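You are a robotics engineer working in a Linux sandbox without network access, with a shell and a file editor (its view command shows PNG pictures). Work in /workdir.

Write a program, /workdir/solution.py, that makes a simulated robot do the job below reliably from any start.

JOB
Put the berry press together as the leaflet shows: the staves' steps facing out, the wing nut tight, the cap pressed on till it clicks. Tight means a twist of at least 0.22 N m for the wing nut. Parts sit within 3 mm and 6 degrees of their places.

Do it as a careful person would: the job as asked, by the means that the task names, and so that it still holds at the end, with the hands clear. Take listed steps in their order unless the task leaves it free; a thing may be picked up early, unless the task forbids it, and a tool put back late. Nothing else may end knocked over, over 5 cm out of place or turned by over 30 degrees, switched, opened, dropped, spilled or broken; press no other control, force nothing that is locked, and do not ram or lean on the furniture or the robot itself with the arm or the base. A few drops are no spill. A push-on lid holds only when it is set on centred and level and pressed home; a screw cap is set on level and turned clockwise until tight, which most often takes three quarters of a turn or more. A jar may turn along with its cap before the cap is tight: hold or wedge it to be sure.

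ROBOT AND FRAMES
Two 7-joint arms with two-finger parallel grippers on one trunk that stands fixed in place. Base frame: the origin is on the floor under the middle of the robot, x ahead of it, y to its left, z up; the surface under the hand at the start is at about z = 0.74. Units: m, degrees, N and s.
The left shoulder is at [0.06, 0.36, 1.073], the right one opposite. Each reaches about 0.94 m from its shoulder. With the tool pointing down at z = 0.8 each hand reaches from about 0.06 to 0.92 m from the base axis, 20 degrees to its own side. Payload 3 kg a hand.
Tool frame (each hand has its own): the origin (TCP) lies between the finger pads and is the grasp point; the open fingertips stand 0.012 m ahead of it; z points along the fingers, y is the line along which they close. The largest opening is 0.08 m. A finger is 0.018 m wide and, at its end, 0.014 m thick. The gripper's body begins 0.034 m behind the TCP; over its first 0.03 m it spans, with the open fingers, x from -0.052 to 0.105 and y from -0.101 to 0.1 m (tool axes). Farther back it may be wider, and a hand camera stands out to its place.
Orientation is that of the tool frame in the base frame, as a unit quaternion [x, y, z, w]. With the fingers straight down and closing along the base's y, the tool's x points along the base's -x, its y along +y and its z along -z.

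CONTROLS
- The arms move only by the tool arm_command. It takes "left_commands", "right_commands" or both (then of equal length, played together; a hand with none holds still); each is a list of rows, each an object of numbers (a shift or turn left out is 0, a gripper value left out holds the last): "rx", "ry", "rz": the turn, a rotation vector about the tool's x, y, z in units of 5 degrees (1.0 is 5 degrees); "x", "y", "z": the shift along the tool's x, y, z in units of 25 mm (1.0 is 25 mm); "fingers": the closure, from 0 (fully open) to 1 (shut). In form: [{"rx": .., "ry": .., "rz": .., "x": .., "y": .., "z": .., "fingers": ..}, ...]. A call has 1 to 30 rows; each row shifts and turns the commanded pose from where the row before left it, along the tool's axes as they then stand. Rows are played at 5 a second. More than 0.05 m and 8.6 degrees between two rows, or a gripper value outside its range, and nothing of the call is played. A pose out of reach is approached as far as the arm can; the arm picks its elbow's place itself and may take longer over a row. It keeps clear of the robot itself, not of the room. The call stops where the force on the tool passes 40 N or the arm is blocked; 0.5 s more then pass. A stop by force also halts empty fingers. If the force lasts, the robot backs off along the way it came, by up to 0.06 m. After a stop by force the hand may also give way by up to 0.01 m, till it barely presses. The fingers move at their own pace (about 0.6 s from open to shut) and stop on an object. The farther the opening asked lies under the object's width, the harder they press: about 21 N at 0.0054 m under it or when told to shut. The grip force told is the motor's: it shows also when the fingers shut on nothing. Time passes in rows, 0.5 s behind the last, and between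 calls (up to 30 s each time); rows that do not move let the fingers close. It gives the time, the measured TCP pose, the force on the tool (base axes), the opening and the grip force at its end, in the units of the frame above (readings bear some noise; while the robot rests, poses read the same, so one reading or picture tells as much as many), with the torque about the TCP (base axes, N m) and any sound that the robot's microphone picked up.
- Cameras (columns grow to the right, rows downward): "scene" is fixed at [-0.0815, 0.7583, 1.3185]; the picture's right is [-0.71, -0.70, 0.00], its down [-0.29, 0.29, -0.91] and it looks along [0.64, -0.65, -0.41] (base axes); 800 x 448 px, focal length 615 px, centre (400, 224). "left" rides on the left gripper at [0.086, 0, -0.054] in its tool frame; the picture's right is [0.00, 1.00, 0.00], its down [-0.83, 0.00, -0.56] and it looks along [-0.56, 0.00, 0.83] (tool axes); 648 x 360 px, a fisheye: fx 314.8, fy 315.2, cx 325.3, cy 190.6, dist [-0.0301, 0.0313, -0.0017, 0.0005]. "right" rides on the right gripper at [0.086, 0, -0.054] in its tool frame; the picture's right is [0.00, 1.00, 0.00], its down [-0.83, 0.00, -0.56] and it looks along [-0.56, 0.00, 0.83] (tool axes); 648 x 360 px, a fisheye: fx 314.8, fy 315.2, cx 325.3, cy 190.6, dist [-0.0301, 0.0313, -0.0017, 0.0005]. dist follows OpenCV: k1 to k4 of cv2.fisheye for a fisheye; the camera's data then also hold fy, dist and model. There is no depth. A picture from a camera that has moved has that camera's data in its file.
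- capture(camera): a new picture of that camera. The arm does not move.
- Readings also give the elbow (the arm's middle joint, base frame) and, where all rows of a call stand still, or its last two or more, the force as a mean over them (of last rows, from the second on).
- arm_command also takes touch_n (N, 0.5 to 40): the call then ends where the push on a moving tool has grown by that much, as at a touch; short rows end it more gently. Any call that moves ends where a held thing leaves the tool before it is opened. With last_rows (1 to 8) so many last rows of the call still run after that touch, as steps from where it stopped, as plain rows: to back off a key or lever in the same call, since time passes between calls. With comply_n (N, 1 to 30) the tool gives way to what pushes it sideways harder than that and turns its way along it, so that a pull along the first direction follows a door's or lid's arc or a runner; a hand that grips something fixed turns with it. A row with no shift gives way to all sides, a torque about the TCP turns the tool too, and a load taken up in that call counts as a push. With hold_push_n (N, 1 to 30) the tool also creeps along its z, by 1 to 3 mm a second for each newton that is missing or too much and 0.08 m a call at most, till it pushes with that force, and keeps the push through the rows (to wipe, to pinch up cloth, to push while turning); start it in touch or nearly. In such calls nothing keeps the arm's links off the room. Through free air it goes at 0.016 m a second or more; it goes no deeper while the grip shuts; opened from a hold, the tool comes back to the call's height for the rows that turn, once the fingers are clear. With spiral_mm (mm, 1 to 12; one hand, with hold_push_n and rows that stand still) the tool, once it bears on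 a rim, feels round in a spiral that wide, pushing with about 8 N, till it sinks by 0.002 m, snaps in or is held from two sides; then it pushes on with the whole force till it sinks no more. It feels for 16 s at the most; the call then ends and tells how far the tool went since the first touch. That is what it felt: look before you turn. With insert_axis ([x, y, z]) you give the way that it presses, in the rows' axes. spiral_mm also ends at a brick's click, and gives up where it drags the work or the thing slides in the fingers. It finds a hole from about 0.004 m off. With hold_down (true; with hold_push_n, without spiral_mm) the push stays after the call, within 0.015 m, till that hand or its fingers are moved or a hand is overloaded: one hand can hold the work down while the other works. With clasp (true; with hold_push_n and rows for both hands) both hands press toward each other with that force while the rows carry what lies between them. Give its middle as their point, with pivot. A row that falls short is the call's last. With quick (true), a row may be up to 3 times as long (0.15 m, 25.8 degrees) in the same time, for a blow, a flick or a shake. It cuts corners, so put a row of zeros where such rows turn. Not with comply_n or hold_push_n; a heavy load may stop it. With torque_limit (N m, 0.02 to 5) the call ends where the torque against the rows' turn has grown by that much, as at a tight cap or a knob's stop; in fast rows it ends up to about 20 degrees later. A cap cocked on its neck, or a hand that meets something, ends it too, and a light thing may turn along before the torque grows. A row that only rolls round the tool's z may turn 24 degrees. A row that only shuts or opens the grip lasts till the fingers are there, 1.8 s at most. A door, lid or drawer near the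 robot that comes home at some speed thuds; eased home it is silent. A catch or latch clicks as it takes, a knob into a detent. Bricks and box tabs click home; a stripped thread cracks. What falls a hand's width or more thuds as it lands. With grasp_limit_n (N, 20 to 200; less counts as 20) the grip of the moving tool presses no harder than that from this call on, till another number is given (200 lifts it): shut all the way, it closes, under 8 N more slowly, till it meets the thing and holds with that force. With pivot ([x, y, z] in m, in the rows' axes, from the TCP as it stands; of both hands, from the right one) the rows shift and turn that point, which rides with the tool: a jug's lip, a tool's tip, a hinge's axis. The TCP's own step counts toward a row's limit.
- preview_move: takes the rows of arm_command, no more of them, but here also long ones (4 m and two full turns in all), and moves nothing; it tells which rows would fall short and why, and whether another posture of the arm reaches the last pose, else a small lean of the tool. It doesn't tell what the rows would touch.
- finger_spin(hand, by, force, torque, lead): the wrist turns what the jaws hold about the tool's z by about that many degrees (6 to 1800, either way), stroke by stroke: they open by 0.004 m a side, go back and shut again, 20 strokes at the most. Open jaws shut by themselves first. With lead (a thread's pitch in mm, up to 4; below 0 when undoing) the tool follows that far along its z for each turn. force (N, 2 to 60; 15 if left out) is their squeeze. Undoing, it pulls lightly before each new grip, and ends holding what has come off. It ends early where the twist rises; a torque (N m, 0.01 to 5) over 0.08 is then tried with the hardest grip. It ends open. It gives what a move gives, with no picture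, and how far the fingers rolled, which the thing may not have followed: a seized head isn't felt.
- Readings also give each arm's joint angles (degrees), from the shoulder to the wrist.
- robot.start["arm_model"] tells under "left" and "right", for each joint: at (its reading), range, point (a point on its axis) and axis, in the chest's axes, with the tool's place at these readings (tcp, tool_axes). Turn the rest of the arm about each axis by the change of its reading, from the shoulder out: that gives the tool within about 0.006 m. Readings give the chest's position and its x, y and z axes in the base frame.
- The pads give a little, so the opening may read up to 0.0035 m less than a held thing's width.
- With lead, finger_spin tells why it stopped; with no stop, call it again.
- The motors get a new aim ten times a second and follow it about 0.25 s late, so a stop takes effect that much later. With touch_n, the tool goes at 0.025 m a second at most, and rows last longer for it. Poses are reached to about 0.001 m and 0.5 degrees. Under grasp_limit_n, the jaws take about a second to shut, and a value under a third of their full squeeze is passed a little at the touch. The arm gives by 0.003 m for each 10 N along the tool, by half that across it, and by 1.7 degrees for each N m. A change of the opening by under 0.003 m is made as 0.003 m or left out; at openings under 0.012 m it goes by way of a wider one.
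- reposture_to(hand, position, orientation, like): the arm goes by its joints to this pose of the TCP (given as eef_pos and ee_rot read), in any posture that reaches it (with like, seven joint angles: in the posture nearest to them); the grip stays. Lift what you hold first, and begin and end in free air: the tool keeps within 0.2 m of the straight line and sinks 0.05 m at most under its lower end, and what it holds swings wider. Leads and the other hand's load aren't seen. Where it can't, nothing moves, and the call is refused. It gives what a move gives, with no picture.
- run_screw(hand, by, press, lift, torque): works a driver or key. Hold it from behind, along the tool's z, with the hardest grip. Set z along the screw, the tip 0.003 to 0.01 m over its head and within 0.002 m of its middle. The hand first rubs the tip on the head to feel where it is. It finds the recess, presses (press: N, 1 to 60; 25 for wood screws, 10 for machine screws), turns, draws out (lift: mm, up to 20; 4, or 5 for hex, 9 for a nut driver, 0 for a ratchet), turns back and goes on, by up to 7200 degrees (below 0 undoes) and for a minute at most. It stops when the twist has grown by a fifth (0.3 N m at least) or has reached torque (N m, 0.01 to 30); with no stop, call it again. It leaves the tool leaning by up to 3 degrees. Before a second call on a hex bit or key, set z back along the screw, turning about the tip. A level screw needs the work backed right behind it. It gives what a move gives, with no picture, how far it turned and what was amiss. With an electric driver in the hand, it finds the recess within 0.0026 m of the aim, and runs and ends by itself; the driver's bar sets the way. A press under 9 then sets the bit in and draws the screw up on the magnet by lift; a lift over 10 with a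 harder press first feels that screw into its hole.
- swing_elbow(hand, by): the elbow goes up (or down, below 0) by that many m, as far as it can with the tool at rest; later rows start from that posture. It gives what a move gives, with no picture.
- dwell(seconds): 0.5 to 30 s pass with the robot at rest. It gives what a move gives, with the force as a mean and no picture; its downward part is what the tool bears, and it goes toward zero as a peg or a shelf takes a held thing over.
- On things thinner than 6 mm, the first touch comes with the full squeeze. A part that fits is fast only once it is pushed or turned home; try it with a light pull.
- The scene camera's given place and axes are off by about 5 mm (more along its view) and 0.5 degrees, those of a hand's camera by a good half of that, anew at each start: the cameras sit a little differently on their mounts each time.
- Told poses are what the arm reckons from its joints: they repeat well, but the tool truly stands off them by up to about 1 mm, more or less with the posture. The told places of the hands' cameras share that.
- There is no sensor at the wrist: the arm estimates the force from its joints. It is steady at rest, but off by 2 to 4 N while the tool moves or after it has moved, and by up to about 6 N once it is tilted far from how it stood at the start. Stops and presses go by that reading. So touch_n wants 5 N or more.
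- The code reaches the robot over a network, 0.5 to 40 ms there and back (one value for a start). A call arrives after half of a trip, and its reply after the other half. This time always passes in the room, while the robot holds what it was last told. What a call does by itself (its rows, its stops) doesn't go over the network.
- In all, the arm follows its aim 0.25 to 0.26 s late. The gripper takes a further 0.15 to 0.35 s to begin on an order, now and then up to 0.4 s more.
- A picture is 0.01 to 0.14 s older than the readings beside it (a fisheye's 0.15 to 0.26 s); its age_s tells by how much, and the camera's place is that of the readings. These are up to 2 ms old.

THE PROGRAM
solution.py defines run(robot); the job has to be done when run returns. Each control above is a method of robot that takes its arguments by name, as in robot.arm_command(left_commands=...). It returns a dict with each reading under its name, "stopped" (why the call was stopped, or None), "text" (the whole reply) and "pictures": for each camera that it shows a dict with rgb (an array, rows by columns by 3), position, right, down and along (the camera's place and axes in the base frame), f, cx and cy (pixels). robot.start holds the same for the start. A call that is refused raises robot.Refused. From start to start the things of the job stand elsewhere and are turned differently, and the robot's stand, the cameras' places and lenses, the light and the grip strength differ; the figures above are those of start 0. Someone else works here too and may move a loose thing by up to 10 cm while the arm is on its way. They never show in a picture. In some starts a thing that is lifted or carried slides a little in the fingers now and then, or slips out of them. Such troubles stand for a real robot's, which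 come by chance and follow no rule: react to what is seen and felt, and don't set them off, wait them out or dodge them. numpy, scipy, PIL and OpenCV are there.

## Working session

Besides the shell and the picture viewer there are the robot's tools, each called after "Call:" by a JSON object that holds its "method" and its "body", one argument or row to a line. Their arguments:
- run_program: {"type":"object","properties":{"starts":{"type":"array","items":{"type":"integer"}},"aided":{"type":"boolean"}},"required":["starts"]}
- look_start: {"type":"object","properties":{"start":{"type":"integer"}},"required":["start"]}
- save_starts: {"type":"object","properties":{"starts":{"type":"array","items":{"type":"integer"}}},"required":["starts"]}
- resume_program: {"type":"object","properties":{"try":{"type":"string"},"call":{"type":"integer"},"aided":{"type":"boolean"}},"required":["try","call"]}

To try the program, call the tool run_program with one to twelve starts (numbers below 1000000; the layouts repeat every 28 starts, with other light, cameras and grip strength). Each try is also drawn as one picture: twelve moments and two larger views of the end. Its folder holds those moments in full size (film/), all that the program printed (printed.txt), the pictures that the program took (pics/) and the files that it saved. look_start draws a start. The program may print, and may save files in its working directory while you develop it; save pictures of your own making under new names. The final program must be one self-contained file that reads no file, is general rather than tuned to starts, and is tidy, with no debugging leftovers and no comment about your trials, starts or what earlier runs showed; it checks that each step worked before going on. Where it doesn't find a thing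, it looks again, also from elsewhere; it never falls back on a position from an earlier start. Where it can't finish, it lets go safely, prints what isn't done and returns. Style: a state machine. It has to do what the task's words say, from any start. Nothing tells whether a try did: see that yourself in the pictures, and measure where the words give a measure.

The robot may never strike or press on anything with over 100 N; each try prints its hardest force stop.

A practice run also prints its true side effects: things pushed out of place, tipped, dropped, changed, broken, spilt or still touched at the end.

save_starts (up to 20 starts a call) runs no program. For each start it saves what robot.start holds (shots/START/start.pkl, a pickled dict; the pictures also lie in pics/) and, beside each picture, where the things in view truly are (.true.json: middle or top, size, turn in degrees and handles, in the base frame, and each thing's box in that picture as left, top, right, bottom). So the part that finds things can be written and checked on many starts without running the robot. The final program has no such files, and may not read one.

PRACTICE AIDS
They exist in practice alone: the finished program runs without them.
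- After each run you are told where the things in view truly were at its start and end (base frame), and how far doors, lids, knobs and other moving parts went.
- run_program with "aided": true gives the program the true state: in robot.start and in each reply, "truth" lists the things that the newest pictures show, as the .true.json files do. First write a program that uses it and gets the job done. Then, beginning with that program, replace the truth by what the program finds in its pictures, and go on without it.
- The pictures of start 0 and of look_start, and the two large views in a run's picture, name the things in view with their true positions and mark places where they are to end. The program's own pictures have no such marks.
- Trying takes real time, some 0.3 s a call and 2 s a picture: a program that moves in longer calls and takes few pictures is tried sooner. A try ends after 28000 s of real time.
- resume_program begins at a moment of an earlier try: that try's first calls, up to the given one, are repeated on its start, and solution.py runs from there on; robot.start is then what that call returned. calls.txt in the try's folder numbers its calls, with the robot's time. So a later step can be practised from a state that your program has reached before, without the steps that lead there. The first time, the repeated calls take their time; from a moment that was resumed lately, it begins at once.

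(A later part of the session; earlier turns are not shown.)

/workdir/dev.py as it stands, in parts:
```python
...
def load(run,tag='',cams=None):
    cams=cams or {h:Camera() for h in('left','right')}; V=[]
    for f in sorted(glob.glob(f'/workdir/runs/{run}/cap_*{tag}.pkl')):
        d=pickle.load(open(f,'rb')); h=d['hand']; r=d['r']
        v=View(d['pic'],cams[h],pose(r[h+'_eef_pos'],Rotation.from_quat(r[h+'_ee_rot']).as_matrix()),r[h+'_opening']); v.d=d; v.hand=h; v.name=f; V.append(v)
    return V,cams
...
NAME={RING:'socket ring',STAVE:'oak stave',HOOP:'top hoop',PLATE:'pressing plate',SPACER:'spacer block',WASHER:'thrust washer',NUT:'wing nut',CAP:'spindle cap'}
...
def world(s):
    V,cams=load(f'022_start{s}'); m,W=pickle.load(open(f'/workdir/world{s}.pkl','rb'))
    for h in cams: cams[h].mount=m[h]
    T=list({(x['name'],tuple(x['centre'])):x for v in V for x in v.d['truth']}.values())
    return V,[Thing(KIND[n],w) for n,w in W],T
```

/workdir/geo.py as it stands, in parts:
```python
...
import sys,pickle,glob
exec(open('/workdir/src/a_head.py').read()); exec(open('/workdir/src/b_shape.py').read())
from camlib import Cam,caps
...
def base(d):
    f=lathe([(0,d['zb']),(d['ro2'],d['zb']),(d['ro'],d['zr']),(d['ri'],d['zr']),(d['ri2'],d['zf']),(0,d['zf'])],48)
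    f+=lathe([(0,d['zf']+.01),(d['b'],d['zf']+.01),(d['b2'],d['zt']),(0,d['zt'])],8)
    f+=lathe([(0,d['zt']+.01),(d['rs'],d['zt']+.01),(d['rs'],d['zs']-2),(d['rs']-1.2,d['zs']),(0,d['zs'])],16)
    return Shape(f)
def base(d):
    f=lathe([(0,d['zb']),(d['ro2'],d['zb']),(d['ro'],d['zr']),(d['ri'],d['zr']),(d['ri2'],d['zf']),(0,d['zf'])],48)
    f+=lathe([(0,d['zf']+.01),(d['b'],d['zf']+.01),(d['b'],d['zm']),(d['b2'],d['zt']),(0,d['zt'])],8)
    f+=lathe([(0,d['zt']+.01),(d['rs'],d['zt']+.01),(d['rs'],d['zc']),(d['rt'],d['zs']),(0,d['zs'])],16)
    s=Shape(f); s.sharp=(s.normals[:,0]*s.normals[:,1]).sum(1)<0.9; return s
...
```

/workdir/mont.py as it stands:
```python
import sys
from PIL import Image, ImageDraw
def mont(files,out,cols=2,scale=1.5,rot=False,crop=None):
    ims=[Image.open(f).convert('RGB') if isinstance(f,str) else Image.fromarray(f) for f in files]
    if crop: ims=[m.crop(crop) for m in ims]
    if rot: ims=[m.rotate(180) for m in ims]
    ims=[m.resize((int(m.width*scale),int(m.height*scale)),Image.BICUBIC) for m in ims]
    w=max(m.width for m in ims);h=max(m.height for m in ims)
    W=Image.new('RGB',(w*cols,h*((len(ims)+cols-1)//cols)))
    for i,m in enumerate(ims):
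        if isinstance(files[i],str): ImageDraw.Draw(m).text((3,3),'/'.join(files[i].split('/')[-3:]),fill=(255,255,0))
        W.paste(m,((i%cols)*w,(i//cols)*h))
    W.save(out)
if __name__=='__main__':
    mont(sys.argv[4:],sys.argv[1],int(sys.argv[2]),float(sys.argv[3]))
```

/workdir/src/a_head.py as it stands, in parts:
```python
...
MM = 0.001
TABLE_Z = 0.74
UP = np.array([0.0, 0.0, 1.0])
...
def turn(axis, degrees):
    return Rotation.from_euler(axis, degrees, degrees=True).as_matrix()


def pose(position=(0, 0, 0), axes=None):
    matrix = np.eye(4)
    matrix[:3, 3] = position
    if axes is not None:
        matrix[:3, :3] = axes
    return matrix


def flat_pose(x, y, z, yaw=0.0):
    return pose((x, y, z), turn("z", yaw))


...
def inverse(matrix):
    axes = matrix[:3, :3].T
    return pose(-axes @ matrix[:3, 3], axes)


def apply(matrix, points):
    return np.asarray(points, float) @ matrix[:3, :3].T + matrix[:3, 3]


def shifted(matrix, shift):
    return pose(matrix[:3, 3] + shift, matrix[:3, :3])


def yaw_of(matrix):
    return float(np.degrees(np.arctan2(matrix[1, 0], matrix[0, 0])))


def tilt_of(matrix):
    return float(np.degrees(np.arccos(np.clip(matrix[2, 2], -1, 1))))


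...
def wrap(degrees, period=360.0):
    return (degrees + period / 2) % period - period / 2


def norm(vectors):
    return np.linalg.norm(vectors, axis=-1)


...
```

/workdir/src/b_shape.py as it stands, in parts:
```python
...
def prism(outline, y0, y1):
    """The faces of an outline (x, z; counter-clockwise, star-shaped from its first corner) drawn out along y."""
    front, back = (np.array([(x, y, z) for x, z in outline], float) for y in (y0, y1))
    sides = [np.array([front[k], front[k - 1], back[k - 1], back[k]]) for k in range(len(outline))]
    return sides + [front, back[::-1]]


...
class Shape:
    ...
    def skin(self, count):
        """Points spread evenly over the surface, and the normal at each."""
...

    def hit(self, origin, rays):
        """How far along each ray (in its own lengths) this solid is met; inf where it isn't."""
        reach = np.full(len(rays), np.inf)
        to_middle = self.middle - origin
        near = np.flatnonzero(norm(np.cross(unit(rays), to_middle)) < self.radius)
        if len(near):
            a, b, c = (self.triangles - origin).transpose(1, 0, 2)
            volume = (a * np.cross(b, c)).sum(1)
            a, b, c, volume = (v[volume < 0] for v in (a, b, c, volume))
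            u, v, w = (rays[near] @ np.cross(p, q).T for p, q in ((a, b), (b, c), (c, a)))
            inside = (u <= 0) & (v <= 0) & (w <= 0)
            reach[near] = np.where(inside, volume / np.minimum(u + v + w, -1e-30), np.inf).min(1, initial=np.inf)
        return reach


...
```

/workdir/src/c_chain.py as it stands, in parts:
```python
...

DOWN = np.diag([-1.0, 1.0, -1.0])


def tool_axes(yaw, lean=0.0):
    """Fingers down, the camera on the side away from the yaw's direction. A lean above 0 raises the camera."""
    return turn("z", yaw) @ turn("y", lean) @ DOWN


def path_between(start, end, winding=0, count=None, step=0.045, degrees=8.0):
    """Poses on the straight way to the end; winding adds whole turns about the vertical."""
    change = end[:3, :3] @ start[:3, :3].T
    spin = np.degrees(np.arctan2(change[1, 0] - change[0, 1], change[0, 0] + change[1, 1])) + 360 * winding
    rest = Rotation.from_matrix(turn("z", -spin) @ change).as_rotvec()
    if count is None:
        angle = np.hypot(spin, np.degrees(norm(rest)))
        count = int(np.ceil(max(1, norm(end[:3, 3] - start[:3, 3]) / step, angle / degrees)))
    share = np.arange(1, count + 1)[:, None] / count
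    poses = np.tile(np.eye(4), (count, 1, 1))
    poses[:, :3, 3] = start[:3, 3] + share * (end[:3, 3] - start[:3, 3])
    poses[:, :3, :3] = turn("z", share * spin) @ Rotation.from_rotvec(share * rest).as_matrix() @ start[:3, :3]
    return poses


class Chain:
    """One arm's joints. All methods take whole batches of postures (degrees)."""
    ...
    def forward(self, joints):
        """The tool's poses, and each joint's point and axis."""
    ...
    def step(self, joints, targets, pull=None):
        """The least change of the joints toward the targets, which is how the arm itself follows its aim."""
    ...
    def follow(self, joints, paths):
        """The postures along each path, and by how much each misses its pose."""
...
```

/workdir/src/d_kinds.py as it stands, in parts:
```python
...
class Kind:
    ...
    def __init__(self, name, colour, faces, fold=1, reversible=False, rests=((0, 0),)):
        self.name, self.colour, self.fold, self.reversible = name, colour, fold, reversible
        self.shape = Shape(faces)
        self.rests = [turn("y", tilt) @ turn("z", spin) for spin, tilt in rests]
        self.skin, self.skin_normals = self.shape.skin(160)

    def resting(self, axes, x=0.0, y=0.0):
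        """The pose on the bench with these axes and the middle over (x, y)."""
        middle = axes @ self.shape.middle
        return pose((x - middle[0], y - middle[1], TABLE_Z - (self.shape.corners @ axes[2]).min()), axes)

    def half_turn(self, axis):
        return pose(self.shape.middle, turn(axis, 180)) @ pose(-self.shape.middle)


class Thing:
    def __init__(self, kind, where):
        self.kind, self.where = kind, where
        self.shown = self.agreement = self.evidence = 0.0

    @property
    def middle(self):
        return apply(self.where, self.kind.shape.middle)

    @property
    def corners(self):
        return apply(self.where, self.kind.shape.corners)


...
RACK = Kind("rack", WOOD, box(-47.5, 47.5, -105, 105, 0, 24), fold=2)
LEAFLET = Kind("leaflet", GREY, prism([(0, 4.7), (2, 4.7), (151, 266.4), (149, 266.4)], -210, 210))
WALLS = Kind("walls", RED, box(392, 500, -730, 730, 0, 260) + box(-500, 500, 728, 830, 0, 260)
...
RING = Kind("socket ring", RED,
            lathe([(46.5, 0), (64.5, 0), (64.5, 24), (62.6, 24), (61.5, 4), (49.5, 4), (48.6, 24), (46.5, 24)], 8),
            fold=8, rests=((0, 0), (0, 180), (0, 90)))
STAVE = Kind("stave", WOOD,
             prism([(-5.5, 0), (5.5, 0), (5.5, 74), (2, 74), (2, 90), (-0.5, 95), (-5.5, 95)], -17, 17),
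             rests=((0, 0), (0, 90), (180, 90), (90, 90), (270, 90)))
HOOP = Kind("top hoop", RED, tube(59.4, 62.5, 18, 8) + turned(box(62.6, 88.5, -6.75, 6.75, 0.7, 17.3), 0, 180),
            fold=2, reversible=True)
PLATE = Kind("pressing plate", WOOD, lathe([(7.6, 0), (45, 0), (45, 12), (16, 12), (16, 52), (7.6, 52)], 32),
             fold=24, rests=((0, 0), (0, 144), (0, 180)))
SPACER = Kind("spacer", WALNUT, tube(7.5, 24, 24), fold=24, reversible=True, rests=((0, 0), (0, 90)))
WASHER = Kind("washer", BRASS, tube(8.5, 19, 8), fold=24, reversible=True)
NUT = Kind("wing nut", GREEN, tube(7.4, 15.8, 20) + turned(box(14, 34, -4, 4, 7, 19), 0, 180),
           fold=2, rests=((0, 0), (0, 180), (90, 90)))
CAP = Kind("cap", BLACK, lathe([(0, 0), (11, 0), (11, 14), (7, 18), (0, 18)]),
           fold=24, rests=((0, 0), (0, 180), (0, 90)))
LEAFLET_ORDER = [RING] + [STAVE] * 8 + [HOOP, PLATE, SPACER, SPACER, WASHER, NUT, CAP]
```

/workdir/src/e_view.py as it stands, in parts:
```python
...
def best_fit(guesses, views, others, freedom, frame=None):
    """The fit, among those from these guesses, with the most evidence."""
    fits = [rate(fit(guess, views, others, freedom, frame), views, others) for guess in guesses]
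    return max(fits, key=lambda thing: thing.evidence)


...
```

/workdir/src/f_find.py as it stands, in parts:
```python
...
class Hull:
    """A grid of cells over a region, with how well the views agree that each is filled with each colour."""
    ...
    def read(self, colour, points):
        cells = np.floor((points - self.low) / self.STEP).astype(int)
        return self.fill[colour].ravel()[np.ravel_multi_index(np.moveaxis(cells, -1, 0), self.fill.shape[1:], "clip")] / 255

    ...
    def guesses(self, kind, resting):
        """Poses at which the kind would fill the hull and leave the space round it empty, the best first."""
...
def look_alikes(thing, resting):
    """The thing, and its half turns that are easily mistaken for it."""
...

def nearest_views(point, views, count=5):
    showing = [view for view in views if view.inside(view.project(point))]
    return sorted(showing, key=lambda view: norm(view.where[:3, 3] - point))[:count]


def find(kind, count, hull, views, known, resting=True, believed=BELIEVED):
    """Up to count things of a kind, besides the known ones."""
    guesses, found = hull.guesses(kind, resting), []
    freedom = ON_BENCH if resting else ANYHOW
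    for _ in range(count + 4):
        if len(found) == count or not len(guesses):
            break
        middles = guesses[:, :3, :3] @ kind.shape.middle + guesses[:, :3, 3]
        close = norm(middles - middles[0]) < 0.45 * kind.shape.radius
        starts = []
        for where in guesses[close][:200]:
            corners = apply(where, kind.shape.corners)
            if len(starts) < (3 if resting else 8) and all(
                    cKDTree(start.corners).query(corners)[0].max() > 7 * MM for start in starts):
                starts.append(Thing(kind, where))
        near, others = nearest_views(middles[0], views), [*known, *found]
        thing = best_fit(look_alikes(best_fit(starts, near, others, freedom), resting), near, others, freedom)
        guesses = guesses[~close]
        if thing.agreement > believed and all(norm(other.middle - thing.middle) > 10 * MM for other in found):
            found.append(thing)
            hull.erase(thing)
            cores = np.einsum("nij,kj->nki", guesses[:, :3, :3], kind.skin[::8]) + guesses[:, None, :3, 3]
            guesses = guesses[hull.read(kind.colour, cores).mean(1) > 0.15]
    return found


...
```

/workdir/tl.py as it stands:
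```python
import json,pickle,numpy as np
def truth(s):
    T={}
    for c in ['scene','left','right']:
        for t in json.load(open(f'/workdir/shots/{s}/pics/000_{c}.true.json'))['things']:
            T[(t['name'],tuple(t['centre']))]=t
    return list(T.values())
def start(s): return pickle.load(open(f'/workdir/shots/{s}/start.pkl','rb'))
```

View /workdir/pics/a.png

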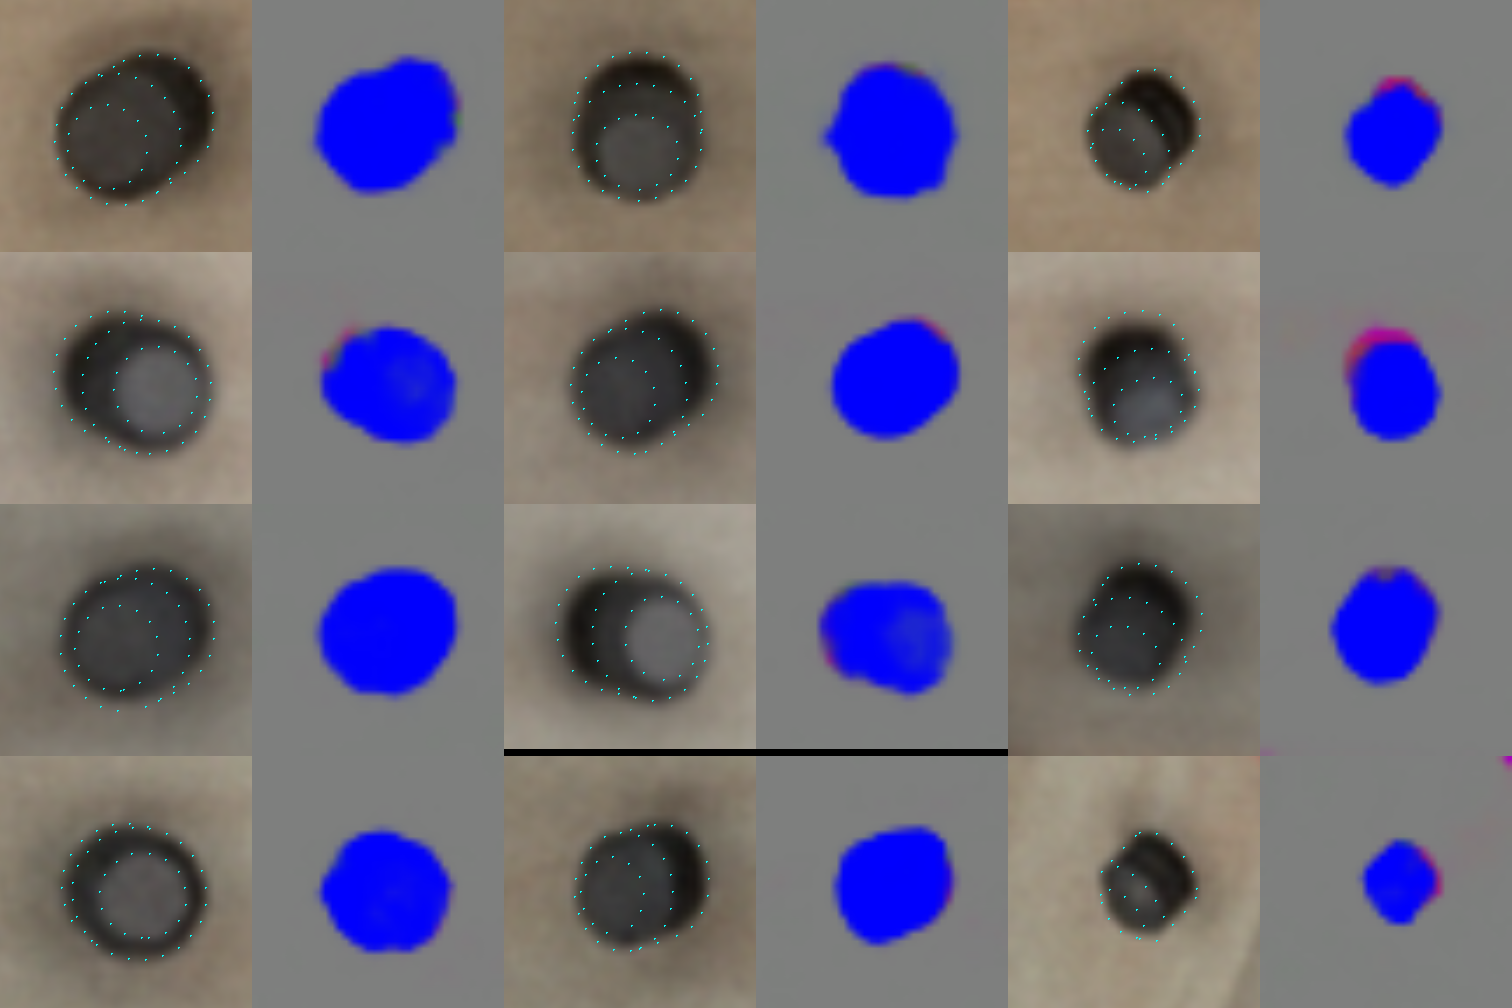

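```bash
cd /workdir; python3 - <<'E'
s=open('src/f_find.py').read()
a=s.index("        starts = []\n"); b=s.index("        near, others =")
s=s[:a]+s[b:]
s=s.replace("        thing = best_fit(look_alikes(best_fit(starts, near, others, freedom), resting), near, others, freedom)\n","        thing = best_fit(distinct(kind, guesses[close], resting), near, others, freedom)\n        thing = best_fit(look_alikes(thing, resting), near, others, freedom)\n")
s=s.replace('''def nearest_views(''','''def distinct(kind, guesses, resting):
    """The first few guesses that differ clearly, and the first for each way to rest."""
    chosen = []
    for where in guesses[:400]:
        corners = apply(where, kind.shape.corners)
        new_rest = resting and all(norm(thing.where[2, :3] - where[2, :3]) > 0.1 for thing in chosen)
        if new_rest or (len(chosen) < (3 if resting else 10)
                        and all(cKDTree(thing.corners).query(corners)[0].max() > 7 * MM for thing in chosen)):
            chosen.append(Thing(kind, where))
    return chosen


def nearest_views(''')
open('src/f_find.py','w').write(s)
E
(python3 t4.py 30 34 36 40  > o1.txt & python3 t4.py 44 50 52 55 > o2.txt; wait); cat o1.txt o2.txt | grep -o 'stave.*'
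python3 - <<'E'
import tl,numpy as np
np.set_printoptions(suppress=True,precision=3,linewidth=200)
m=tl.start(0)['arm_model']
for h in m: print(h,m[h]['range'],np.array(m[h]['point']).tolist(),m[h]['tcp'])
print([k for k in tl.start(0)])
E
```

```text
stave  0.73 0.70 0.76 0.73 0.69 0.73 0.70 0.74; space  0.72 0.77; washe  0.71; wing   0.67; cap  0.62;13.4
stave  0.56 0.62 0.51 0.67 0.70 0.64 0.72 0.46 !e[ 0.03 -1.31  0.5 ] y18 t0; space  0.55 0.63; washe  0.70; wing   0.64; cap  0.57;13.7
stave  0.72 0.72 0.68 0.78 0.78 0.77 0.70 0.67; space  0.68 0.65; washe  0.75; wing   0.73; cap  0.64;13.5
stave  0.68 0.68 0.70 0.68 0.69 0.81 !e[-0.4  -1.06  0.5 ] y-153 t-0 0.75 0.77; space  0.74 0.72; washe  0.75; wing   0.75; cap  0.69 !e[-0.46 -1.21  0.  ] y0 t180;14.9
stave  0.69 0.73 0.67 0.65 0.67 0.65 0.73 0.60; space  0.60 0.62; washe  0.70; wing   0.75; cap MISSING ;13.5
stave  0.72 0.76 0.71 0.72 0.73 0.64 0.71 0.67; space  0.67 0.72; washe  0.68; wing   0.61; cap MISSING ;13.7
stave  0.78 0.78 0.60 0.75 0.74 0.69 0.74 0.69; space  0.63 0.68; washe  0.72; wing   0.70; cap  0.77;13.9
stave  0.66 0.70 0.71 0.70 0.65 0.69 0.86 0.66; space  0.71 0.66; washe  0.70; wing   0.67; cap  0.64;14.3
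left [[-164.0, 164.0], [-99.0, 99.0], [-164.0, 164.0], [6.0, 174.0], [-164.0, 164.0], [-33.0, 179.0], [-209.0, 119.0]] [[0.06, 0.36, 0.0], [0.06, 0.36, 0.0], [-0.1057, 0.3732, 0.2687], [-0.0369, 0.3592, 0.3119], [0.3502, 0.2932, 0.3214], [0.3502, 0.2932, 0.3214], [0.4371, 0.2794, 0.2144]] [0.4371, 0.2794, 0.1144]
right [[-164.0, 164.0], [-99.0, 99.0], [-164.0, 164.0], [6.0, 174.0], [-164.0, 164.0], [-33.0, 179.0], [-209.0, 119.0]] [[0.06, -0.36, 0.0], [0.06, -0.36, 0.0], [0.0428, -0.3657, 0.3155], [0.1186, -0.3335, 0.3202], [0.4785, -0.181, 0.2819], [0.4785, -0.181, 0.2819], [0.5596, -0.1467, 0.1749]] [0.5596, -0.1467, 0.0749]
['stopped', 'text', 'clock', 'left_eef_pos', 'left_ee_rot', 'left_wrist_force', 'left_torque', 'left_opening', 'left_grasp_force', 'left_joint angles', 'left_elbow', 'right_eef_pos', 'right_ee_rot', 'right_wrist_force', 'right_torque', 'right_opening', 'right_grasp_force', 'right_joint angles', 'right_elbow', 'chest position', 'chest axes', 'pictures', 'arm_model']
```

```bash
cd /workdir; cat > t7.py <<'E'
exec(open('dev.py').read())
for s in (44,50):
    V,K,T=world(s); c=[x for x in T if x['name']=='spindle cap'][0]['centre']; o=K[0].where[:3,3]
    H=Hull(V,K[:3],o+(-.44,-.71,0),o+(.38,.71,.1)); G=H.guesses(CAP,True); print(c,o,len(G))
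    for i in range(8):
        if not len(G): break
        m=G[:,:3,:3]@CAP.shape.middle+G[:,:3,3]; print(m[0],end=''); G=G[norm(m-m[0])>.008]
    print()
E
python3 t7.py
```

```text
[0.785, -0.481, 0.749] [ 0.68 -0.1   0.74] 3145
[1.02 0.12 0.75][1.03 0.11 0.75][1.04 0.11 0.75][1.02 0.12 0.75][1.04 0.1  0.75][1.01 0.12 0.75][ 0.79 -0.48  0.75][1.   0.13 0.75]
[0.663, -0.352, 0.749] [ 0.68 -0.    0.74] 3825
[1.05 0.15 0.75][1.04 0.16 0.75][1.03 0.16 0.75][ 0.67 -0.35  0.75][1.05 0.16 0.75][1.01 0.17 0.75][0.68 0.08 0.75][1.04 0.16 0.75]
```

```bash
cd /workdir; python3 - <<'E'
s=open('src/d_kinds.py').read()
s=s.replace("prism([(0, 4.7), (2, 4.7), (151, 266.4), (149, 266.4)], -210, 210)","prism([(0, 4.7), (2, 1), (230, 1), (230, 260), (149, 266.4)], -210, 210)")
open('src/d_kinds.py','w').write(s)
s=open('src/f_find.py').read()
s=s.replace("range(count + 4)","range(count + 10)").replace("< 0.45 * kind.shape.radius","< max(0.45 * kind.shape.radius, 12 * MM)")
open('src/f_find.py','w').write(s)
s=open('src/e_view.py').read()
s=s.replace('''    """The fit, among those from these guesses, with the most evidence."""''','''    """The fit, among those from these guesses, with the most evidence; in doubt, the upright one."""''')
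s=s.replace("key=lambda thing: thing.evidence)","key=lambda thing: thing.evidence * (1.15 if thing.upright else 1))")
open('src/e_view.py','w').write(s)
s=open('src/d_kinds.py').read()
s=s.replace('''    @property
    def corners(self):''','''    @property
    def upright(self):
        return tilt_of(self.where) < 15 or (self.kind.reversible and tilt_of(self.where) > 165)

    @property
    def corners(self):''')
open('src/d_kinds.py','w').write(s)
s=open('src/c_chain.py').read()
s+='''
    def reach(self, targets):
        """For each target, the posture with the elbow up, and by how much it misses."""
        tool = self.forward(HOME_JOINTS[None])[0][0]
        change = targets[:, :3, :3] @ tool[:3, :3].T
        joints = np.tile(HOME_JOINTS, (len(targets), 1))
        roll = np.sign(self.forward(HOME_JOINTS[None])[2][0, 6, 2])
        joints[:, 6] += roll * np.degrees(np.arctan2(change[:, 1, 0] - change[:, 0, 1], change[:, 0, 0] + change[:, 1, 1]))
        for _ in range(14):
            joints, miss = self.step(joints, targets, -0.4 * joints * (np.arange(7) == 2))
        middle = self.limits[6].mean()
        joints[:, 6] = middle + wrap(joints[:, 6] - middle)
        return joints, miss

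    def slack(self, joints):
        """How many degrees each posture keeps from the joints' limits and from a stretched elbow or wrist."""
        low, high = self.limits[:, 0] + (5, 5, 5, 28, 5, 45, 18), self.limits[:, 1] - (5, 5, 5, 5, 5, 10, 18)
        return np.minimum(joints - low, high - joints).min(-1)
'''
s=s.replace("DOWN = np.diag([-1.0, 1.0, -1.0])\n","DOWN = np.diag([-1.0, 1.0, -1.0])\nHOME_JOINTS = np.array([0.0, 10.0, 0.0, 105.0, 0.0, 65.0, 0.0])\n")
open('src/c_chain.py','w').write(s)
E
cat > t8.py <<'E'
exec(open('dev.py').read())
import tl
st=tl.start(0)
for h,sg in(('left',1),('right',-1)):
    ch=Chain(st['arm_model'][h],pose(st['chest position']))
    print(ch.forward(HOME_JOINTS[None])[0][0])
    T=[(0.68,0.05,.9,0,0),(0.68,0.05,.9,90,0),(0.68,0.05,.9,180,0),(0.68,0.05,.9,270,0),(0.68,0.05,.8,0,-45),(0.68,0.05,.8,0,45),(0.68,0.05,.8,90,45),(0.68,0.05,.8,180,45),(0.68,0.05,.8,270,45),(.94,.34,.84,0,-30),(.94,.34,.84,0,-45),(.94,.34,.84,180,45),(.94,.34,.84,45,-45),(.86,.36,.84,0,0),(.84,.36,.84,0,0),(.4,.36,.76,0,0),(.4,.1,.76,0,-45)]
    P=np.array([pose((x,sg*y,z),tool_axes(sg*yaw,l)) for x,y,z,yaw,l in T]); t=time.time(); Q,m=ch.reach(P)
    if h=='left':
        for a,q,mm,s in zip(T,Q,m,ch.slack(Q)): print(a,q.round(),round(mm*1000,1),round(s))
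    else: print(m*1000,ch.slack(Q),time.time()-t)
E
python3 t8.py
```

```text
[[-1.    0.   -0.    0.67]
 [ 0.    1.    0.    0.36]
 [ 0.    0.   -1.    1.08]
 [ 0.    0.    0.    1.  ]]
(0.68, 0.05, 0.9, 0, 0) [26. 36.  1. 92. -1. 52. 27.] 0.0 40
(0.68, 0.05, 0.9, 90, 0) [ 26.  36.   1.  92.  -1.  52. 117.] 0.0 -16
(0.68, 0.05, 0.9, 180, 0) [  26.   36.    1.   92.   -1.   52. -153.] 0.0 38
(0.68, 0.05, 0.9, 270, 0) [ 26.  36.   1.  92.  -1.  52. -63.] 0.0 40
(0.68, 0.05, 0.8, 0, -45) [ 67.  57. -41. 114.   0. -15.  51.] 0.1 -27
(0.68, 0.05, 0.8, 0, 45) [ 18.  77.   8.  34.   8. 111.  24.] 49.1 0
(0.68, 0.05, 0.8, 90, 45) [17. 46.  3. 97. 68. 43. 55.] 0.1 31
(0.68, 0.05, 0.8, 180, 45) [  67.   57.  -41.  114.    0.  -15. -129.] 0.1 -27
(0.68, 0.05, 0.8, 270, 45) [ 36.  67.   0.  54. -35.  90. -44.] 0.0 20
(0.94, 0.34, 0.84, 0, -30) [ 1. 72. -0. 48. -1. 30.  2.] 0.0 14
(0.94, 0.34, 0.84, 0, -45) [ 2. 69. -1. 61. -2.  5.  4.] 0.0 -7
(0.94, 0.34, 0.84, 180, 45) [   2.   69.   -1.   61.   -2.    5. -176.] 0.0 -7
(0.94, 0.34, 0.84, 45, -45) [  6.  79.  -2.  35. -47.  46.  79.] 0.0 1
(0.86, 0.36, 0.84, 0, 0) [ 0. 69.  0. 42.  0. 69.  0.] 0.0 8
(0.84, 0.36, 0.84, 0, 0) [ 0. 60.  0. 58.  0. 61.  0.] 0.0 24
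(0.4, 0.36, 0.76, 0, 0) [  0.  17.   0. 163.   0.  -0.   0.] 0.0 -12
(0.4, 0.1, 0.76, 0, -45) [  23.   25.   19.  147. -128.   44. -197.] 0.7 -6
[[-1.   -0.   -0.    0.67]
 [-0.    1.   -0.   -0.36]
 [ 0.   -0.   -1.    1.08]
 [ 0.    0.    0.    1.  ]]
[ 0.    0.    0.    0.    0.11 48.96  0.06  0.11  0.    0.    0.    0.    0.02  0.    0.    0.    0.74] [ 39.73 -15.95  37.95  39.73 -26.72  -0.25  31.43 -26.72  20.13  13.67  -7.    -7.     0.79   8.49  24.21 -12.21  -6.22] 0.0048105716705322266
```

```bash
cd /workdir; python3 - <<'E'
s=open('src/c_chain.py').read()
s=s[:s.index("    def reach(self")]
s+='''    def reach(self, targets):
        """For each target, the posture with the elbow up, and by how much it misses."""
        tools, _, axes = self.forward(HOME_JOINTS[None])
        joints = np.tile(HOME_JOINTS, (len(targets), 1))
        joints[:, 6] += np.sign(axes[0, 6, 2]) * spin_between(tools[0], targets)
        for _ in range(14):
            joints, miss = self.step(joints, targets, -0.4 * joints * (np.arange(7) == 2))
        middle = self.limits[6].mean()
        joints[:, 6] = middle + wrap(joints[:, 6] - middle)
        return joints, miss

    def slack(self, joints):
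        """How many degrees each posture keeps from the joints' limits and from a stretched elbow."""
        low, high = self.limits[:, 0] + (5, 5, 5, 28, 5, 10, 18), self.limits[:, 1] - (5, 5, 5, 3, 5, 10, 18)
        return np.minimum(joints - low, high - joints).min(-1)

    def strain(self, targets):
        """How awkward each pose is to reach; inf where it can't be."""
        joints, miss = self.reach(targets)
        slack, tilt = self.slack(joints), np.degrees(np.arccos(np.clip(-targets[:, 2, 2], -1, 1)))
        cost = (np.maximum(0, 22 - slack) / 12) ** 2 + (tilt / 30) ** 2 + (joints[:, 2] / 40) ** 2
        cost += ((joints[:, 6] - self.limits[6].mean()) / 200) ** 2 + 0.5 * (abs(joints[:, 5]) < 15)
        return np.where((miss < MM) & (slack > 2), cost, np.inf)

'''
s=s.replace('''def path_between(''','''def spin_between(start, ends):
    """The turn about the vertical (degrees) in the way from one pose to others."""
    change = ends[..., :3, :3] @ start[:3, :3].T
    return np.degrees(np.arctan2(change[..., 1, 0] - change[..., 0, 1], change[..., 0, 0] + change[..., 1, 1]))


def path_between(''')
s=s.replace('''    change = end[:3, :3] @ start[:3, :3].T
    spin = np.degrees(np.arctan2(change[1, 0] - change[0, 1], change[0, 0] + change[1, 1])) + 360 * winding
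    rest = Rotation.from_matrix(turn("z", -spin) @ change).as_rotvec()
''','''    spin = spin_between(start, end) + 360 * winding
    rest = Rotation.from_matrix(turn("z", -spin) @ end[:3, :3] @ start[:3, :3].T).as_rotvec()
''')
open('src/c_chain.py','w').write(s)
s=open('src/b_shape.py').read()
s=s.replace('''    def hit(self, origin, rays):''','''    def cloud(self, spacing):
        """Points that cover the surface and, more densely, the sharp edges."""
        points = self.skin(int(6 * self.area / spacing ** 2))[0]
        points = points[np.unique(np.round(points / spacing), axis=0, return_index=True)[1]]
        edges = [np.linspace(a, b, int(2 * norm(b - a) / spacing) + 2) for a, b in self.ends[self.sharp]]
        return np.unique(np.round(np.concatenate([points, *edges]), 5), axis=0)

    def hit(self, origin, rays):''')
open('src/b_shape.py','w').write(s)
s=open('src/d_kinds.py').read()
s=s.replace('''        self.skin, self.skin_normals = self.shape.skin(160)
''','''        self.skin, self.skin_normals = self.shape.skin(160)
        spacing = max(6 * MM, self.shape.radius / 35)
        self.cloud, self.berth = self.shape.cloud(spacing), spacing - 6 * MM
''')
open('src/d_kinds.py','w').write(s)
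s=open('src/a_head.py').read()
s=s.replace('''def yaw_of(''','''def raised(matrix, rise):
    return shifted(matrix, rise * UP)


def heading(degrees):
    return turn("z", degrees)[:, 0]


def yaw_of(''')
open('src/a_head.py','w').write(s)
E
cat > src/g_room.py <<'E'

# ---------------------------------------------------------------- keeping clear

FULL_OPENING = 80 * MM
TIGHTEST = 2.2 * MM


def hand_boxes(opening):
    """The hand's half at y > 0 as boxes (low corner, high corner) in the tool frame; the fingertip comes first."""
    jaw = opening / 2 / MM
    return np.array([
        [(-9, jaw, -8), (9, jaw + 14, 12)],
        [(-10, jaw + 2, -16), (10, jaw + 21, -8)],
        [(-12, jaw, -35), (12, jaw + 27, -16)],
        [(-16, -1, -40), (16, 101, -34.5)],
        [(-21, -1, -95), (21, 102, -40)],
        [(-52, -1, -80), (-20, 18, -45)],
        [(20, -1, -125), (70, 22, -64)],
        [(70, -1, -100), (96, 30, -48)],
        [(96, -1, -100), (107, 30, -56)],
        [(-52, -1, -240), (52, 52, -95)],
        [(-75, -1, -180), (75, 75, -120)]]) * MM


def box_gaps(points, boxes):
    """The distance from each point to the nearest of the boxes."""
    outside = np.maximum(np.maximum(boxes[:, 0] - points[:, None], points[:, None] - boxes[:, 1]), 0)
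    return np.sqrt(np.einsum("ijk,ijk->ij", outside, outside).min(1))


class Room:
    """The things that the hand, its load and the arm have to keep clear of."""

    AMPLE = 25 * MM

    def __init__(self, things):
        self.points = np.concatenate([apply(thing.where, thing.kind.cloud) for thing in things])
        self.berths = np.concatenate([np.full(len(thing.kind.cloud), thing.kind.berth) for thing in things])
        self.tree = cKDTree(self.points)

    def gap_to(self, where, boxes, near, mirrored=False):
        local = apply(inverse(where), self.points[near])
        if mirrored:
            local[:, 1] = abs(local[:, 1])
        close = box_gaps(local, np.array([[boxes[:, 0].min(0), boxes[:, 1].max(0)]])) < self.AMPLE + self.berths[near]
        return (box_gaps(local[close], boxes) - self.berths[near][close]).min(initial=self.AMPLE)

    def clearance(self, tools, opening, load=None):
        """The room left round the hand at each tool pose. The load is a thing whose pose is given in the tool frame."""
        places, boxes = tools[:, :3, 3], hand_boxes(opening)
        near = np.flatnonzero(box_gaps(self.points, np.array([[places.min(0), places.max(0) + 0.1 * UP]])) < 0.22)
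        gaps = np.array([self.gap_to(tool, boxes, near, mirrored=True) for tool in tools])
        if load is not None:
            corners = load.kind.shape.corners
            bounds = np.array([[corners.min(0), corners.max(0)]])
            gaps = np.minimum(gaps, [self.gap_to(tool @ load.where, bounds, near) for tool in tools])
            gaps = np.minimum(gaps, places[:, 2] + (tools[:, 2, :3] @ load.corners.T).min(1) - TABLE_Z)
        slopes = np.column_stack([tools[:, 2, 0], -abs(tools[:, 2, 1]), tools[:, 2, 2]])[:, None]
        heights = places[:, 2:] + np.minimum(slopes * boxes[:, 0], slopes * boxes[:, 1]).sum(2) - TABLE_Z
        heights[:, 0] = np.where(heights[:, 0] > 0.7 * MM, self.AMPLE, 0)
        return np.minimum(gaps, heights.min(1))

    def clears_arm(self, chain, postures):
        """Whether the elbow, the forearm and the wrist are clear in all the postures."""
        joints = chain.forward(postures)[1]
        links = np.linspace(joints[:, 3], joints[:, 4], 5).reshape(-1, 3)
        return min(self.tree.query(links, distance_upper_bound=0.1)[0].min(), links[:, 2].min() - TABLE_Z) > 0.08


def find_route(chain, joints, start, end, room, opening, load=None):
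    """Poses up, across and down to the end, as low as is safe, and the posture there; None if there is no way."""
    count = max(len(path_between(start, end, winding)) for winding in (-1, 1)) // 2
    trials = np.array([path_between(start, end, winding, count) for winding in (-1, 0, 1)])
    roll = chain.follow(np.tile(joints, (3, 1)), trials)[0][:, -1, 6]
    winding = int(abs(roll - chain.limits[6].mean()).argmin()) - 1
    lowest = max(start[2, 3], end[2, 3])
    for wanted, detour in ((18 * MM, 0), (18 * MM, 0.15), (7 * MM, 0), (7 * MM, 0.15)):
        for height in np.arange(lowest, max(lowest, 1.12) + MM, 0.02):
            ends = [raised(where, height - where[2, 3]) for where in (start, end)]
            across = np.concatenate([ends[:1], path_between(*ends, winding, step=0.045 - 0.1 * detour)])
            if detour and len(across) < 16:
                across = np.concatenate([ends[:1], path_between(*ends, winding, 16)])
            across[:, 0, 3] -= detour * np.sin(np.linspace(0, np.pi, len(across)))
            if room.clearance(across[::3], opening, load).min() < wanted or \
                    room.clearance(across, opening, load).min() < wanted:
                continue
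            up, down = path_between(start, ends[0], step=0.03), path_between(ends[1], end, step=0.03)
            poses = np.concatenate([up, across, down])
            postures, misses = (v[0] for v in chain.follow(joints[None], poses[None]))
            least = min(0, chain.slack(joints) - 1)
            if misses.max() < MM and chain.slack(postures).min() > least and room.clears_arm(chain, postures):
                return poses, postures[-1]
            break
    return None

E
cat > src/h_plan.py <<'E'

# ---------------------------------------------------------------- grips, and where each part belongs

class Grip:
    """A way to hold a part: the TCP (mm) and the tool's turn in the part's frame, and the width between the pads."""

    def __init__(self, point, yaw, lean, width, cost=0.0):
        tips = 12 * np.cos(np.radians(lean)) + 9 * abs(np.sin(np.radians(lean)))
        self.tool = pose(np.array([*point[:2], max(point[2], tips + 1.7)]) * MM, tool_axes(yaw, lean))
        self.width, self.opening, self.cost = width * MM, (width + 20) * MM, cost


def stave_grips():
    grips = []
    for yaw in (0, 90, 180, 270):
        by_faces = yaw % 180 == 90
        for lean, (height, cost) in itertools.product(LEANS, ((98, 1.0), (92, 0.0))):
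            grips.append(Grip((-1.75, 0, height), yaw, lean, 7.5 if by_faces else 34, cost + 0.7 * by_faces))
        for lean in (-65, -50, 50, 65):
            grips.append(Grip(heading(yaw) * np.sign(lean) * 11.3 + 62 * UP, yaw, lean, 11 if by_faces else 34))
    return grips


LEANS = (0, -12, 12, -24, 24, -35, 35, -45, 45)
GRIPS = {
    RING: [Grip(heading(yaw) * np.sign(lean) * 2 + (55.5, 0, 21.5), yaw, lean, 18)
           for yaw in (90, 270) for lean in (*LEANS, -40, 40, -50, 50)],
    STAVE: stave_grips(),
    HOOP: [Grip((77, 0, 13), yaw, lean, 13.5) for yaw in (0, 180) for lean in LEANS]
    + [Grip(heading(wall) * 61 + 13 * UP, wall + side, lean, 3, 2.0)
       for wall in (45, 90, 135) for side in (90, 270) for lean in LEANS],
    PLATE: [Grip((0, 0, 52), 0, lean, 32) for lean in LEANS],
    SPACER: [Grip((0, 0, 22), 0, lean, 48) for lean in LEANS],
    WASHER: [Grip((0, 0, 0), 0, lean, 38) for lean in LEANS[:5]],
    NUT: [Grip((0, 0, 16), yaw, lean, 31.6, abs(yaw) / 20) for yaw in (0, -30, 30) for lean in LEANS],
    CAP: [Grip((0, 0, 14), 0, lean, 22) for lean in LEANS]}

# Heights over the bench (mm): where a part ends, the top of what it goes onto, and how far it may slide down by itself.
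SPINDLE_TOP = 182.4
SEATS = {RING: (35, 43, 4.5), STAVE: (39, 59, 14.5), HOOP: (112, 134, 3), PLATE: (43, SPINDLE_TOP, 60),
         SPACER: (95, SPINDLE_TOP, 36), WASHER: (143, SPINDLE_TOP, 4), NUT: (162, SPINDLE_TOP, 0),
         CAP: (175, SPINDLE_TOP, 0)}


def same_poses(kind):
    """The turns that leave a part as it is."""
    spins = [flat_pose(0, 0, 0, 360 * k / kind.fold) for k in range(kind.fold)]
    return np.array(spins + [kind.half_turn("x") @ spin for spin in spins if kind.reversible])


class Goal:
    """Poses that a part may be put at. It is lined up at hover over them, and let go between the two drops over them."""

    def __init__(self, poses, hover, drops, on_press):
        self.poses, self.hover, self.drops, self.on_press = np.array(poses), hover, drops, on_press


def seat_goal(kind, base, seated):
    height, entry, drop = np.array(SEATS[kind]) * MM
    if kind is STAVE:
        sockets = [seated[0].where @ flat_pose(0, 0, 0, yaw) @ pose((55.5 * MM, 0, 4 * MM)) for yaw in range(0, 360, 45)]
        poses = [socket for socket in sockets
                 if all(norm(thing.where[:3, 3] - socket[:3, 3]) > 0.02 for thing in seated[1:])]
    else:
        height += sum(thing.kind is kind for thing in seated) * kind.shape.corners[:, 2].max()
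        yaws = np.arange(0, 360, 15 if kind is NUT else 360 / kind.fold) + (90 if kind is HOOP else 0)
        poses = [base.where @ flat_pose(0, 0, height, yaw) for yaw in yaws]
    return Goal(poses, entry + 10 * MM - height, (min(drop, 1.5 * MM), drop), True)


def bench_goal(kind, near, base, room):
    """Free places on the bench, well within reach, to stand a part upright for a better grip."""
    spots = apply(base.where, [(x, y, 0.02) for x in np.arange(-0.3, -0.04, 0.025) for y in np.arange(-0.5, 0.51, 0.025)])
    free = room.tree.query(spots)[0] - abs(kind.shape.corners[:, :2]).max()
    merit = 6 * np.minimum(free, 0.1) - 0.5 * norm(spots - near) - 2 * abs(spots[:, 0] - 0.53)
    poses = []
    for _ in range(3):
        spot = spots[np.where(free > 0.02, merit, -9).argmax()]
        merit -= norm(spots - spot) < 0.1
        poses += [kind.resting(turn("z", yaw), *spot[:2]) for yaw in range(0, 360, 30)]
    return Goal(poses, 25 * MM, (MM, MM), False)


# ---------------------------------------------------------------- choosing a grip and a goal

def cheapest(costs, extra):
    """The least of cost + extra(index), and its index. The extra is worked out only where it can matter."""
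    best = (np.inf, None)
    for k in np.argsort(costs):
        if costs[k] >= best[0]:
            break
        best = min(best, (costs[k] + extra(k), k), key=lambda pair: pair[0])
    return best


def crowding(gap):
    return 3 * np.exp((TIGHTEST - gap) / (3 * MM)) if gap >= TIGHTEST else np.inf


def column(tool, rises):
    return np.array([raised(tool, rise) for rise in rises])


def pick_crowding(room, tool, opening):
    cost = crowding(room.clearance(tool[None], opening)[0])
    if cost < np.inf:
        cost = max(cost, crowding(room.clearance(column(tool, np.arange(0.015, 0.13, 0.02)), opening).min()))
    return cost


def release_rise(room, tool, opening, goal):
    """How far over its goal a part has to be let go for the hand to stay clear, and the cost of that."""
    least, most = goal.drops
    if room.clearance(raised(tool, most)[None], opening)[0] < TIGHTEST:
        return most, np.inf
    rises = np.unique(np.maximum(most - np.array([0, 1.5, 3, 4.5, 6, 9, 13, 20, 30]) * MM, least))[::-1]
    above = room.clearance(column(tool, most + np.arange(0.008, max(goal.hover, 0.12), 0.018)), opening).min()
    gaps = np.minimum.accumulate(np.minimum(above, room.clearance(column(tool, rises), opening)))
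    costs = [crowding(gap) + (rise - least) / max(most, 10 * MM) for gap, rise in zip(gaps, rises)]
    return rises[np.argmin(costs)], min(costs)


def best_place(arm, room, hold, opening, goal):
    """The cost and the index of the best of the goal's poses for a part held so (the tool in the part's frame)."""
    tools = goal.poses @ hold
    high = tools + pose(goal.hover * UP) - np.eye(4)
    strains = arm.chain.strain(np.concatenate([tools, high])).reshape(2, -1).max(0)
    return cheapest(strains, lambda k: release_rise(room, tools[k], opening, goal)[1])


class Plan:
    """One part's trip. Twin is the part's pose, chosen among those that look the same, that the grip refers to."""

    HOVER = 45 * MM

    def __init__(self, arm, thing, twin, grip, goal, target, cost):
        self.arm, self.thing, self.twin, self.grip = arm, thing, twin, grip
        self.goal, self.target, self.cost = goal, target, cost

    @property
    def pick(self):
        return self.thing.where @ self.twin @ self.grip.tool


def plans(arms, thing, goal, everything):
    """The best few ways to take a thing to a goal."""
    with_it, without = Room(everything), Room([other for other in everything if other is not thing])
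    twins, grips, trials, found = same_poses(thing.kind), GRIPS[thing.kind], [], []
    picks = thing.where @ twins @ np.array([grip.tool for grip in grips])[:, None]
    level = (picks[..., 2, 2] < -0.35) & (abs(picks[..., 2, 1]) < 0.6)
    for arm in arms:
        strains = np.full(level.shape, np.inf)
        if level.any():
            strains[level] = arm.chain.strain(picks[level])
        trials += [(strain.min() + grip.cost, arm, grip, tools, strain) for grip, tools, strain in zip(grips, picks, strains)]
    for least, arm, grip, tools, strain in sorted(trials, key=lambda trial: trial[0]):
        if least >= (found[2].cost if len(found) > 2 else np.inf):
            break
        pick_cost, twin = cheapest(strain, lambda k: pick_crowding(with_it, tools[k], grip.opening))
        if twin is not None:
            place_cost, target = best_place(arm, without, grip.tool, grip.opening, goal)
            if target is not None:
                found.append(Plan(arm, thing, twins[twin], grip, goal, goal.poses[target], pick_cost + place_cost + grip.cost))
                found.sort(key=lambda plan: plan.cost)
    return found

E
cat >> dev.py <<'E'
def from_truth(T):
    out=[]; K={v:k for k,v in NAME.items()}
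    for x in T:
        k=K[x['name']]; R=turn('z',x['yaw'])
        if x['tilt']>45: R=turn('z',x['yaw'])@(turn('y',90) if x['centre'][2]<.75 else turn('y',90)@turn('z',90))
        out.append(Thing(k,k.resting(R,*x['centre'][:2])))
    return out
E
cat > t9.py <<'E'
import os; os.environ['OPENBLAS_NUM_THREADS']='1'
exec(open('dev.py').read())
import tl,types
st=tl.start(0); arms=[types.SimpleNamespace(side=h,chain=Chain(st['arm_model'][h],pose(st['chest position'])),joints=np.array(st[h+'_joint angles'])) for h in('left','right')]
for s in sys.argv[1:]:
    V,K,T=world(s); del V; fixed=K[:4]; loose=K[4:]; seated=[]; base=K[0]; t0=time.time(); print(s,end=' ')
    for kind in LEAFLET_ORDER:
        while True:
            c=sorted([t for t in loose if t.kind is kind],key=lambda t:-min(norm(t.middle[:2]-a.chain.shoulder[:2]) for a in arms))
            if not c: print('none',kind.name); p=None; break
            goal=seat_goal(kind,base,seated); ev=fixed+seated+loose; p=None
            for t in c:
                P=plans(arms,t,goal,ev)
                if P: p=P[0]; break
            if not p:
                for t in c:
                    P=plans(arms,t,bench_goal(kind,t.middle,base,Room([x for x in ev if x is not t])),ev)
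                    if P: p=P[0]; break
            if not p: print('STUCK',kind.name,[t.middle for t in c]); loose.remove(c[0]); seated.append(Thing(kind,goal.poses[0])); break
            g=p.grip; room=Room([x for x in ev if x is not t]); rise,_=release_rise(room,p.target@g.tool,g.opening,p.goal); a=p.arm
            j=a.chain.reach(p.pick[None])[0][0]; r=find_route(a.chain,j,p.pick,raised(p.target@g.tool,p.goal.hover),room,g.width,Thing(kind,inverse(g.tool)))
            print(f"{kind.name[:3]}{'' if p.goal.on_press else '-STAGE'}:{a.side[0]} w{g.width*1000:.0f} l{180-tilt_of(g.tool):.0f} z{g.tool[2,3]*1000:.0f} d{rise*1000:.0f} c{p.cost:.1f} h{r[0][:,2,3].max() if r else 0:.2f}",end=' | ')
            t.where=p.target
            if p.goal.on_press: loose.remove(t); seated.append(t); break
    print(round(time.time()-t0,1))
E
python3 t9.py 30 40
```

```text
30 soc:r w18 l40 z22 d5 c6.9 h0.97 | sta:l w34 l12 z92 d2 c1.8 h0.96 | sta:l w34 l12 z92 d2 c0.9 h0.94 | sta:l w34 l0 z92 d2 c0.7 h0.92 | sta:l w34 l0 z98 d14 c3.1 h1.01 | sta:l w34 l0 z98 d14 c3.1 h1.05 | sta:r w34 l0 z98 d14 c3.2 h1.01 | sta:l w34 l0 z98 d14 c3.4 h1.01 | sta:r w34 l0 z98 d14 c3.4 h1.01 | top:r w14 l0 z14 d2 c1.6 h0.96 | pre:l w32 l0 z52 d60 c1.8 h1.00 | spa:l w48 l24 z22 d36 c3.6 h0.97 | spa:l w48 l0 z22 d23 c0.9 h0.97 | was:r w38 l12 z15 d4 c1.2 h0.97 | win:r w32 l12 z16 d0 c0.8 h0.97 | cap:r w22 l12 z15 d0 c1.7 h0.97 | 20.6
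40 soc:r w18 l40 z22 d5 c7.0 h0.97 | sta:l w34 l0 z92 d2 c0.7 h1.04 | sta:r w34 l0 z92 d2 c0.8 h1.04 | sta:l w34 l12 z92 d8 c1.6 h0.94 | sta:r w34 l0 z92 d2 c0.7 h0.92 | sta:l w34 l0 z98 d14 c3.2 h1.01 | sta:l w34 l0 z98 d14 c3.3 h1.05 | sta:r w34 l0 z98 d14 c3.8 h0.99 | STUCK stave [array([0.83, 0.12, 0.75])]
top:r w14 l0 z14 d2 c1.7 h0.96 | pre:l w32 l0 z52 d60 c1.8 h1.00 | spa:l w48 l24 z22 d36 c3.9 h0.97 | spa:l w48 l0 z22 d23 c0.8 h0.97 | was:l w38 l0 z14 d4 c1.0 h0.97 | win:l w32 l0 z16 d0 c0.4 h0.97 | STUCK cap [array([ 0.58, -0.28,  0.75])]
22.1
```

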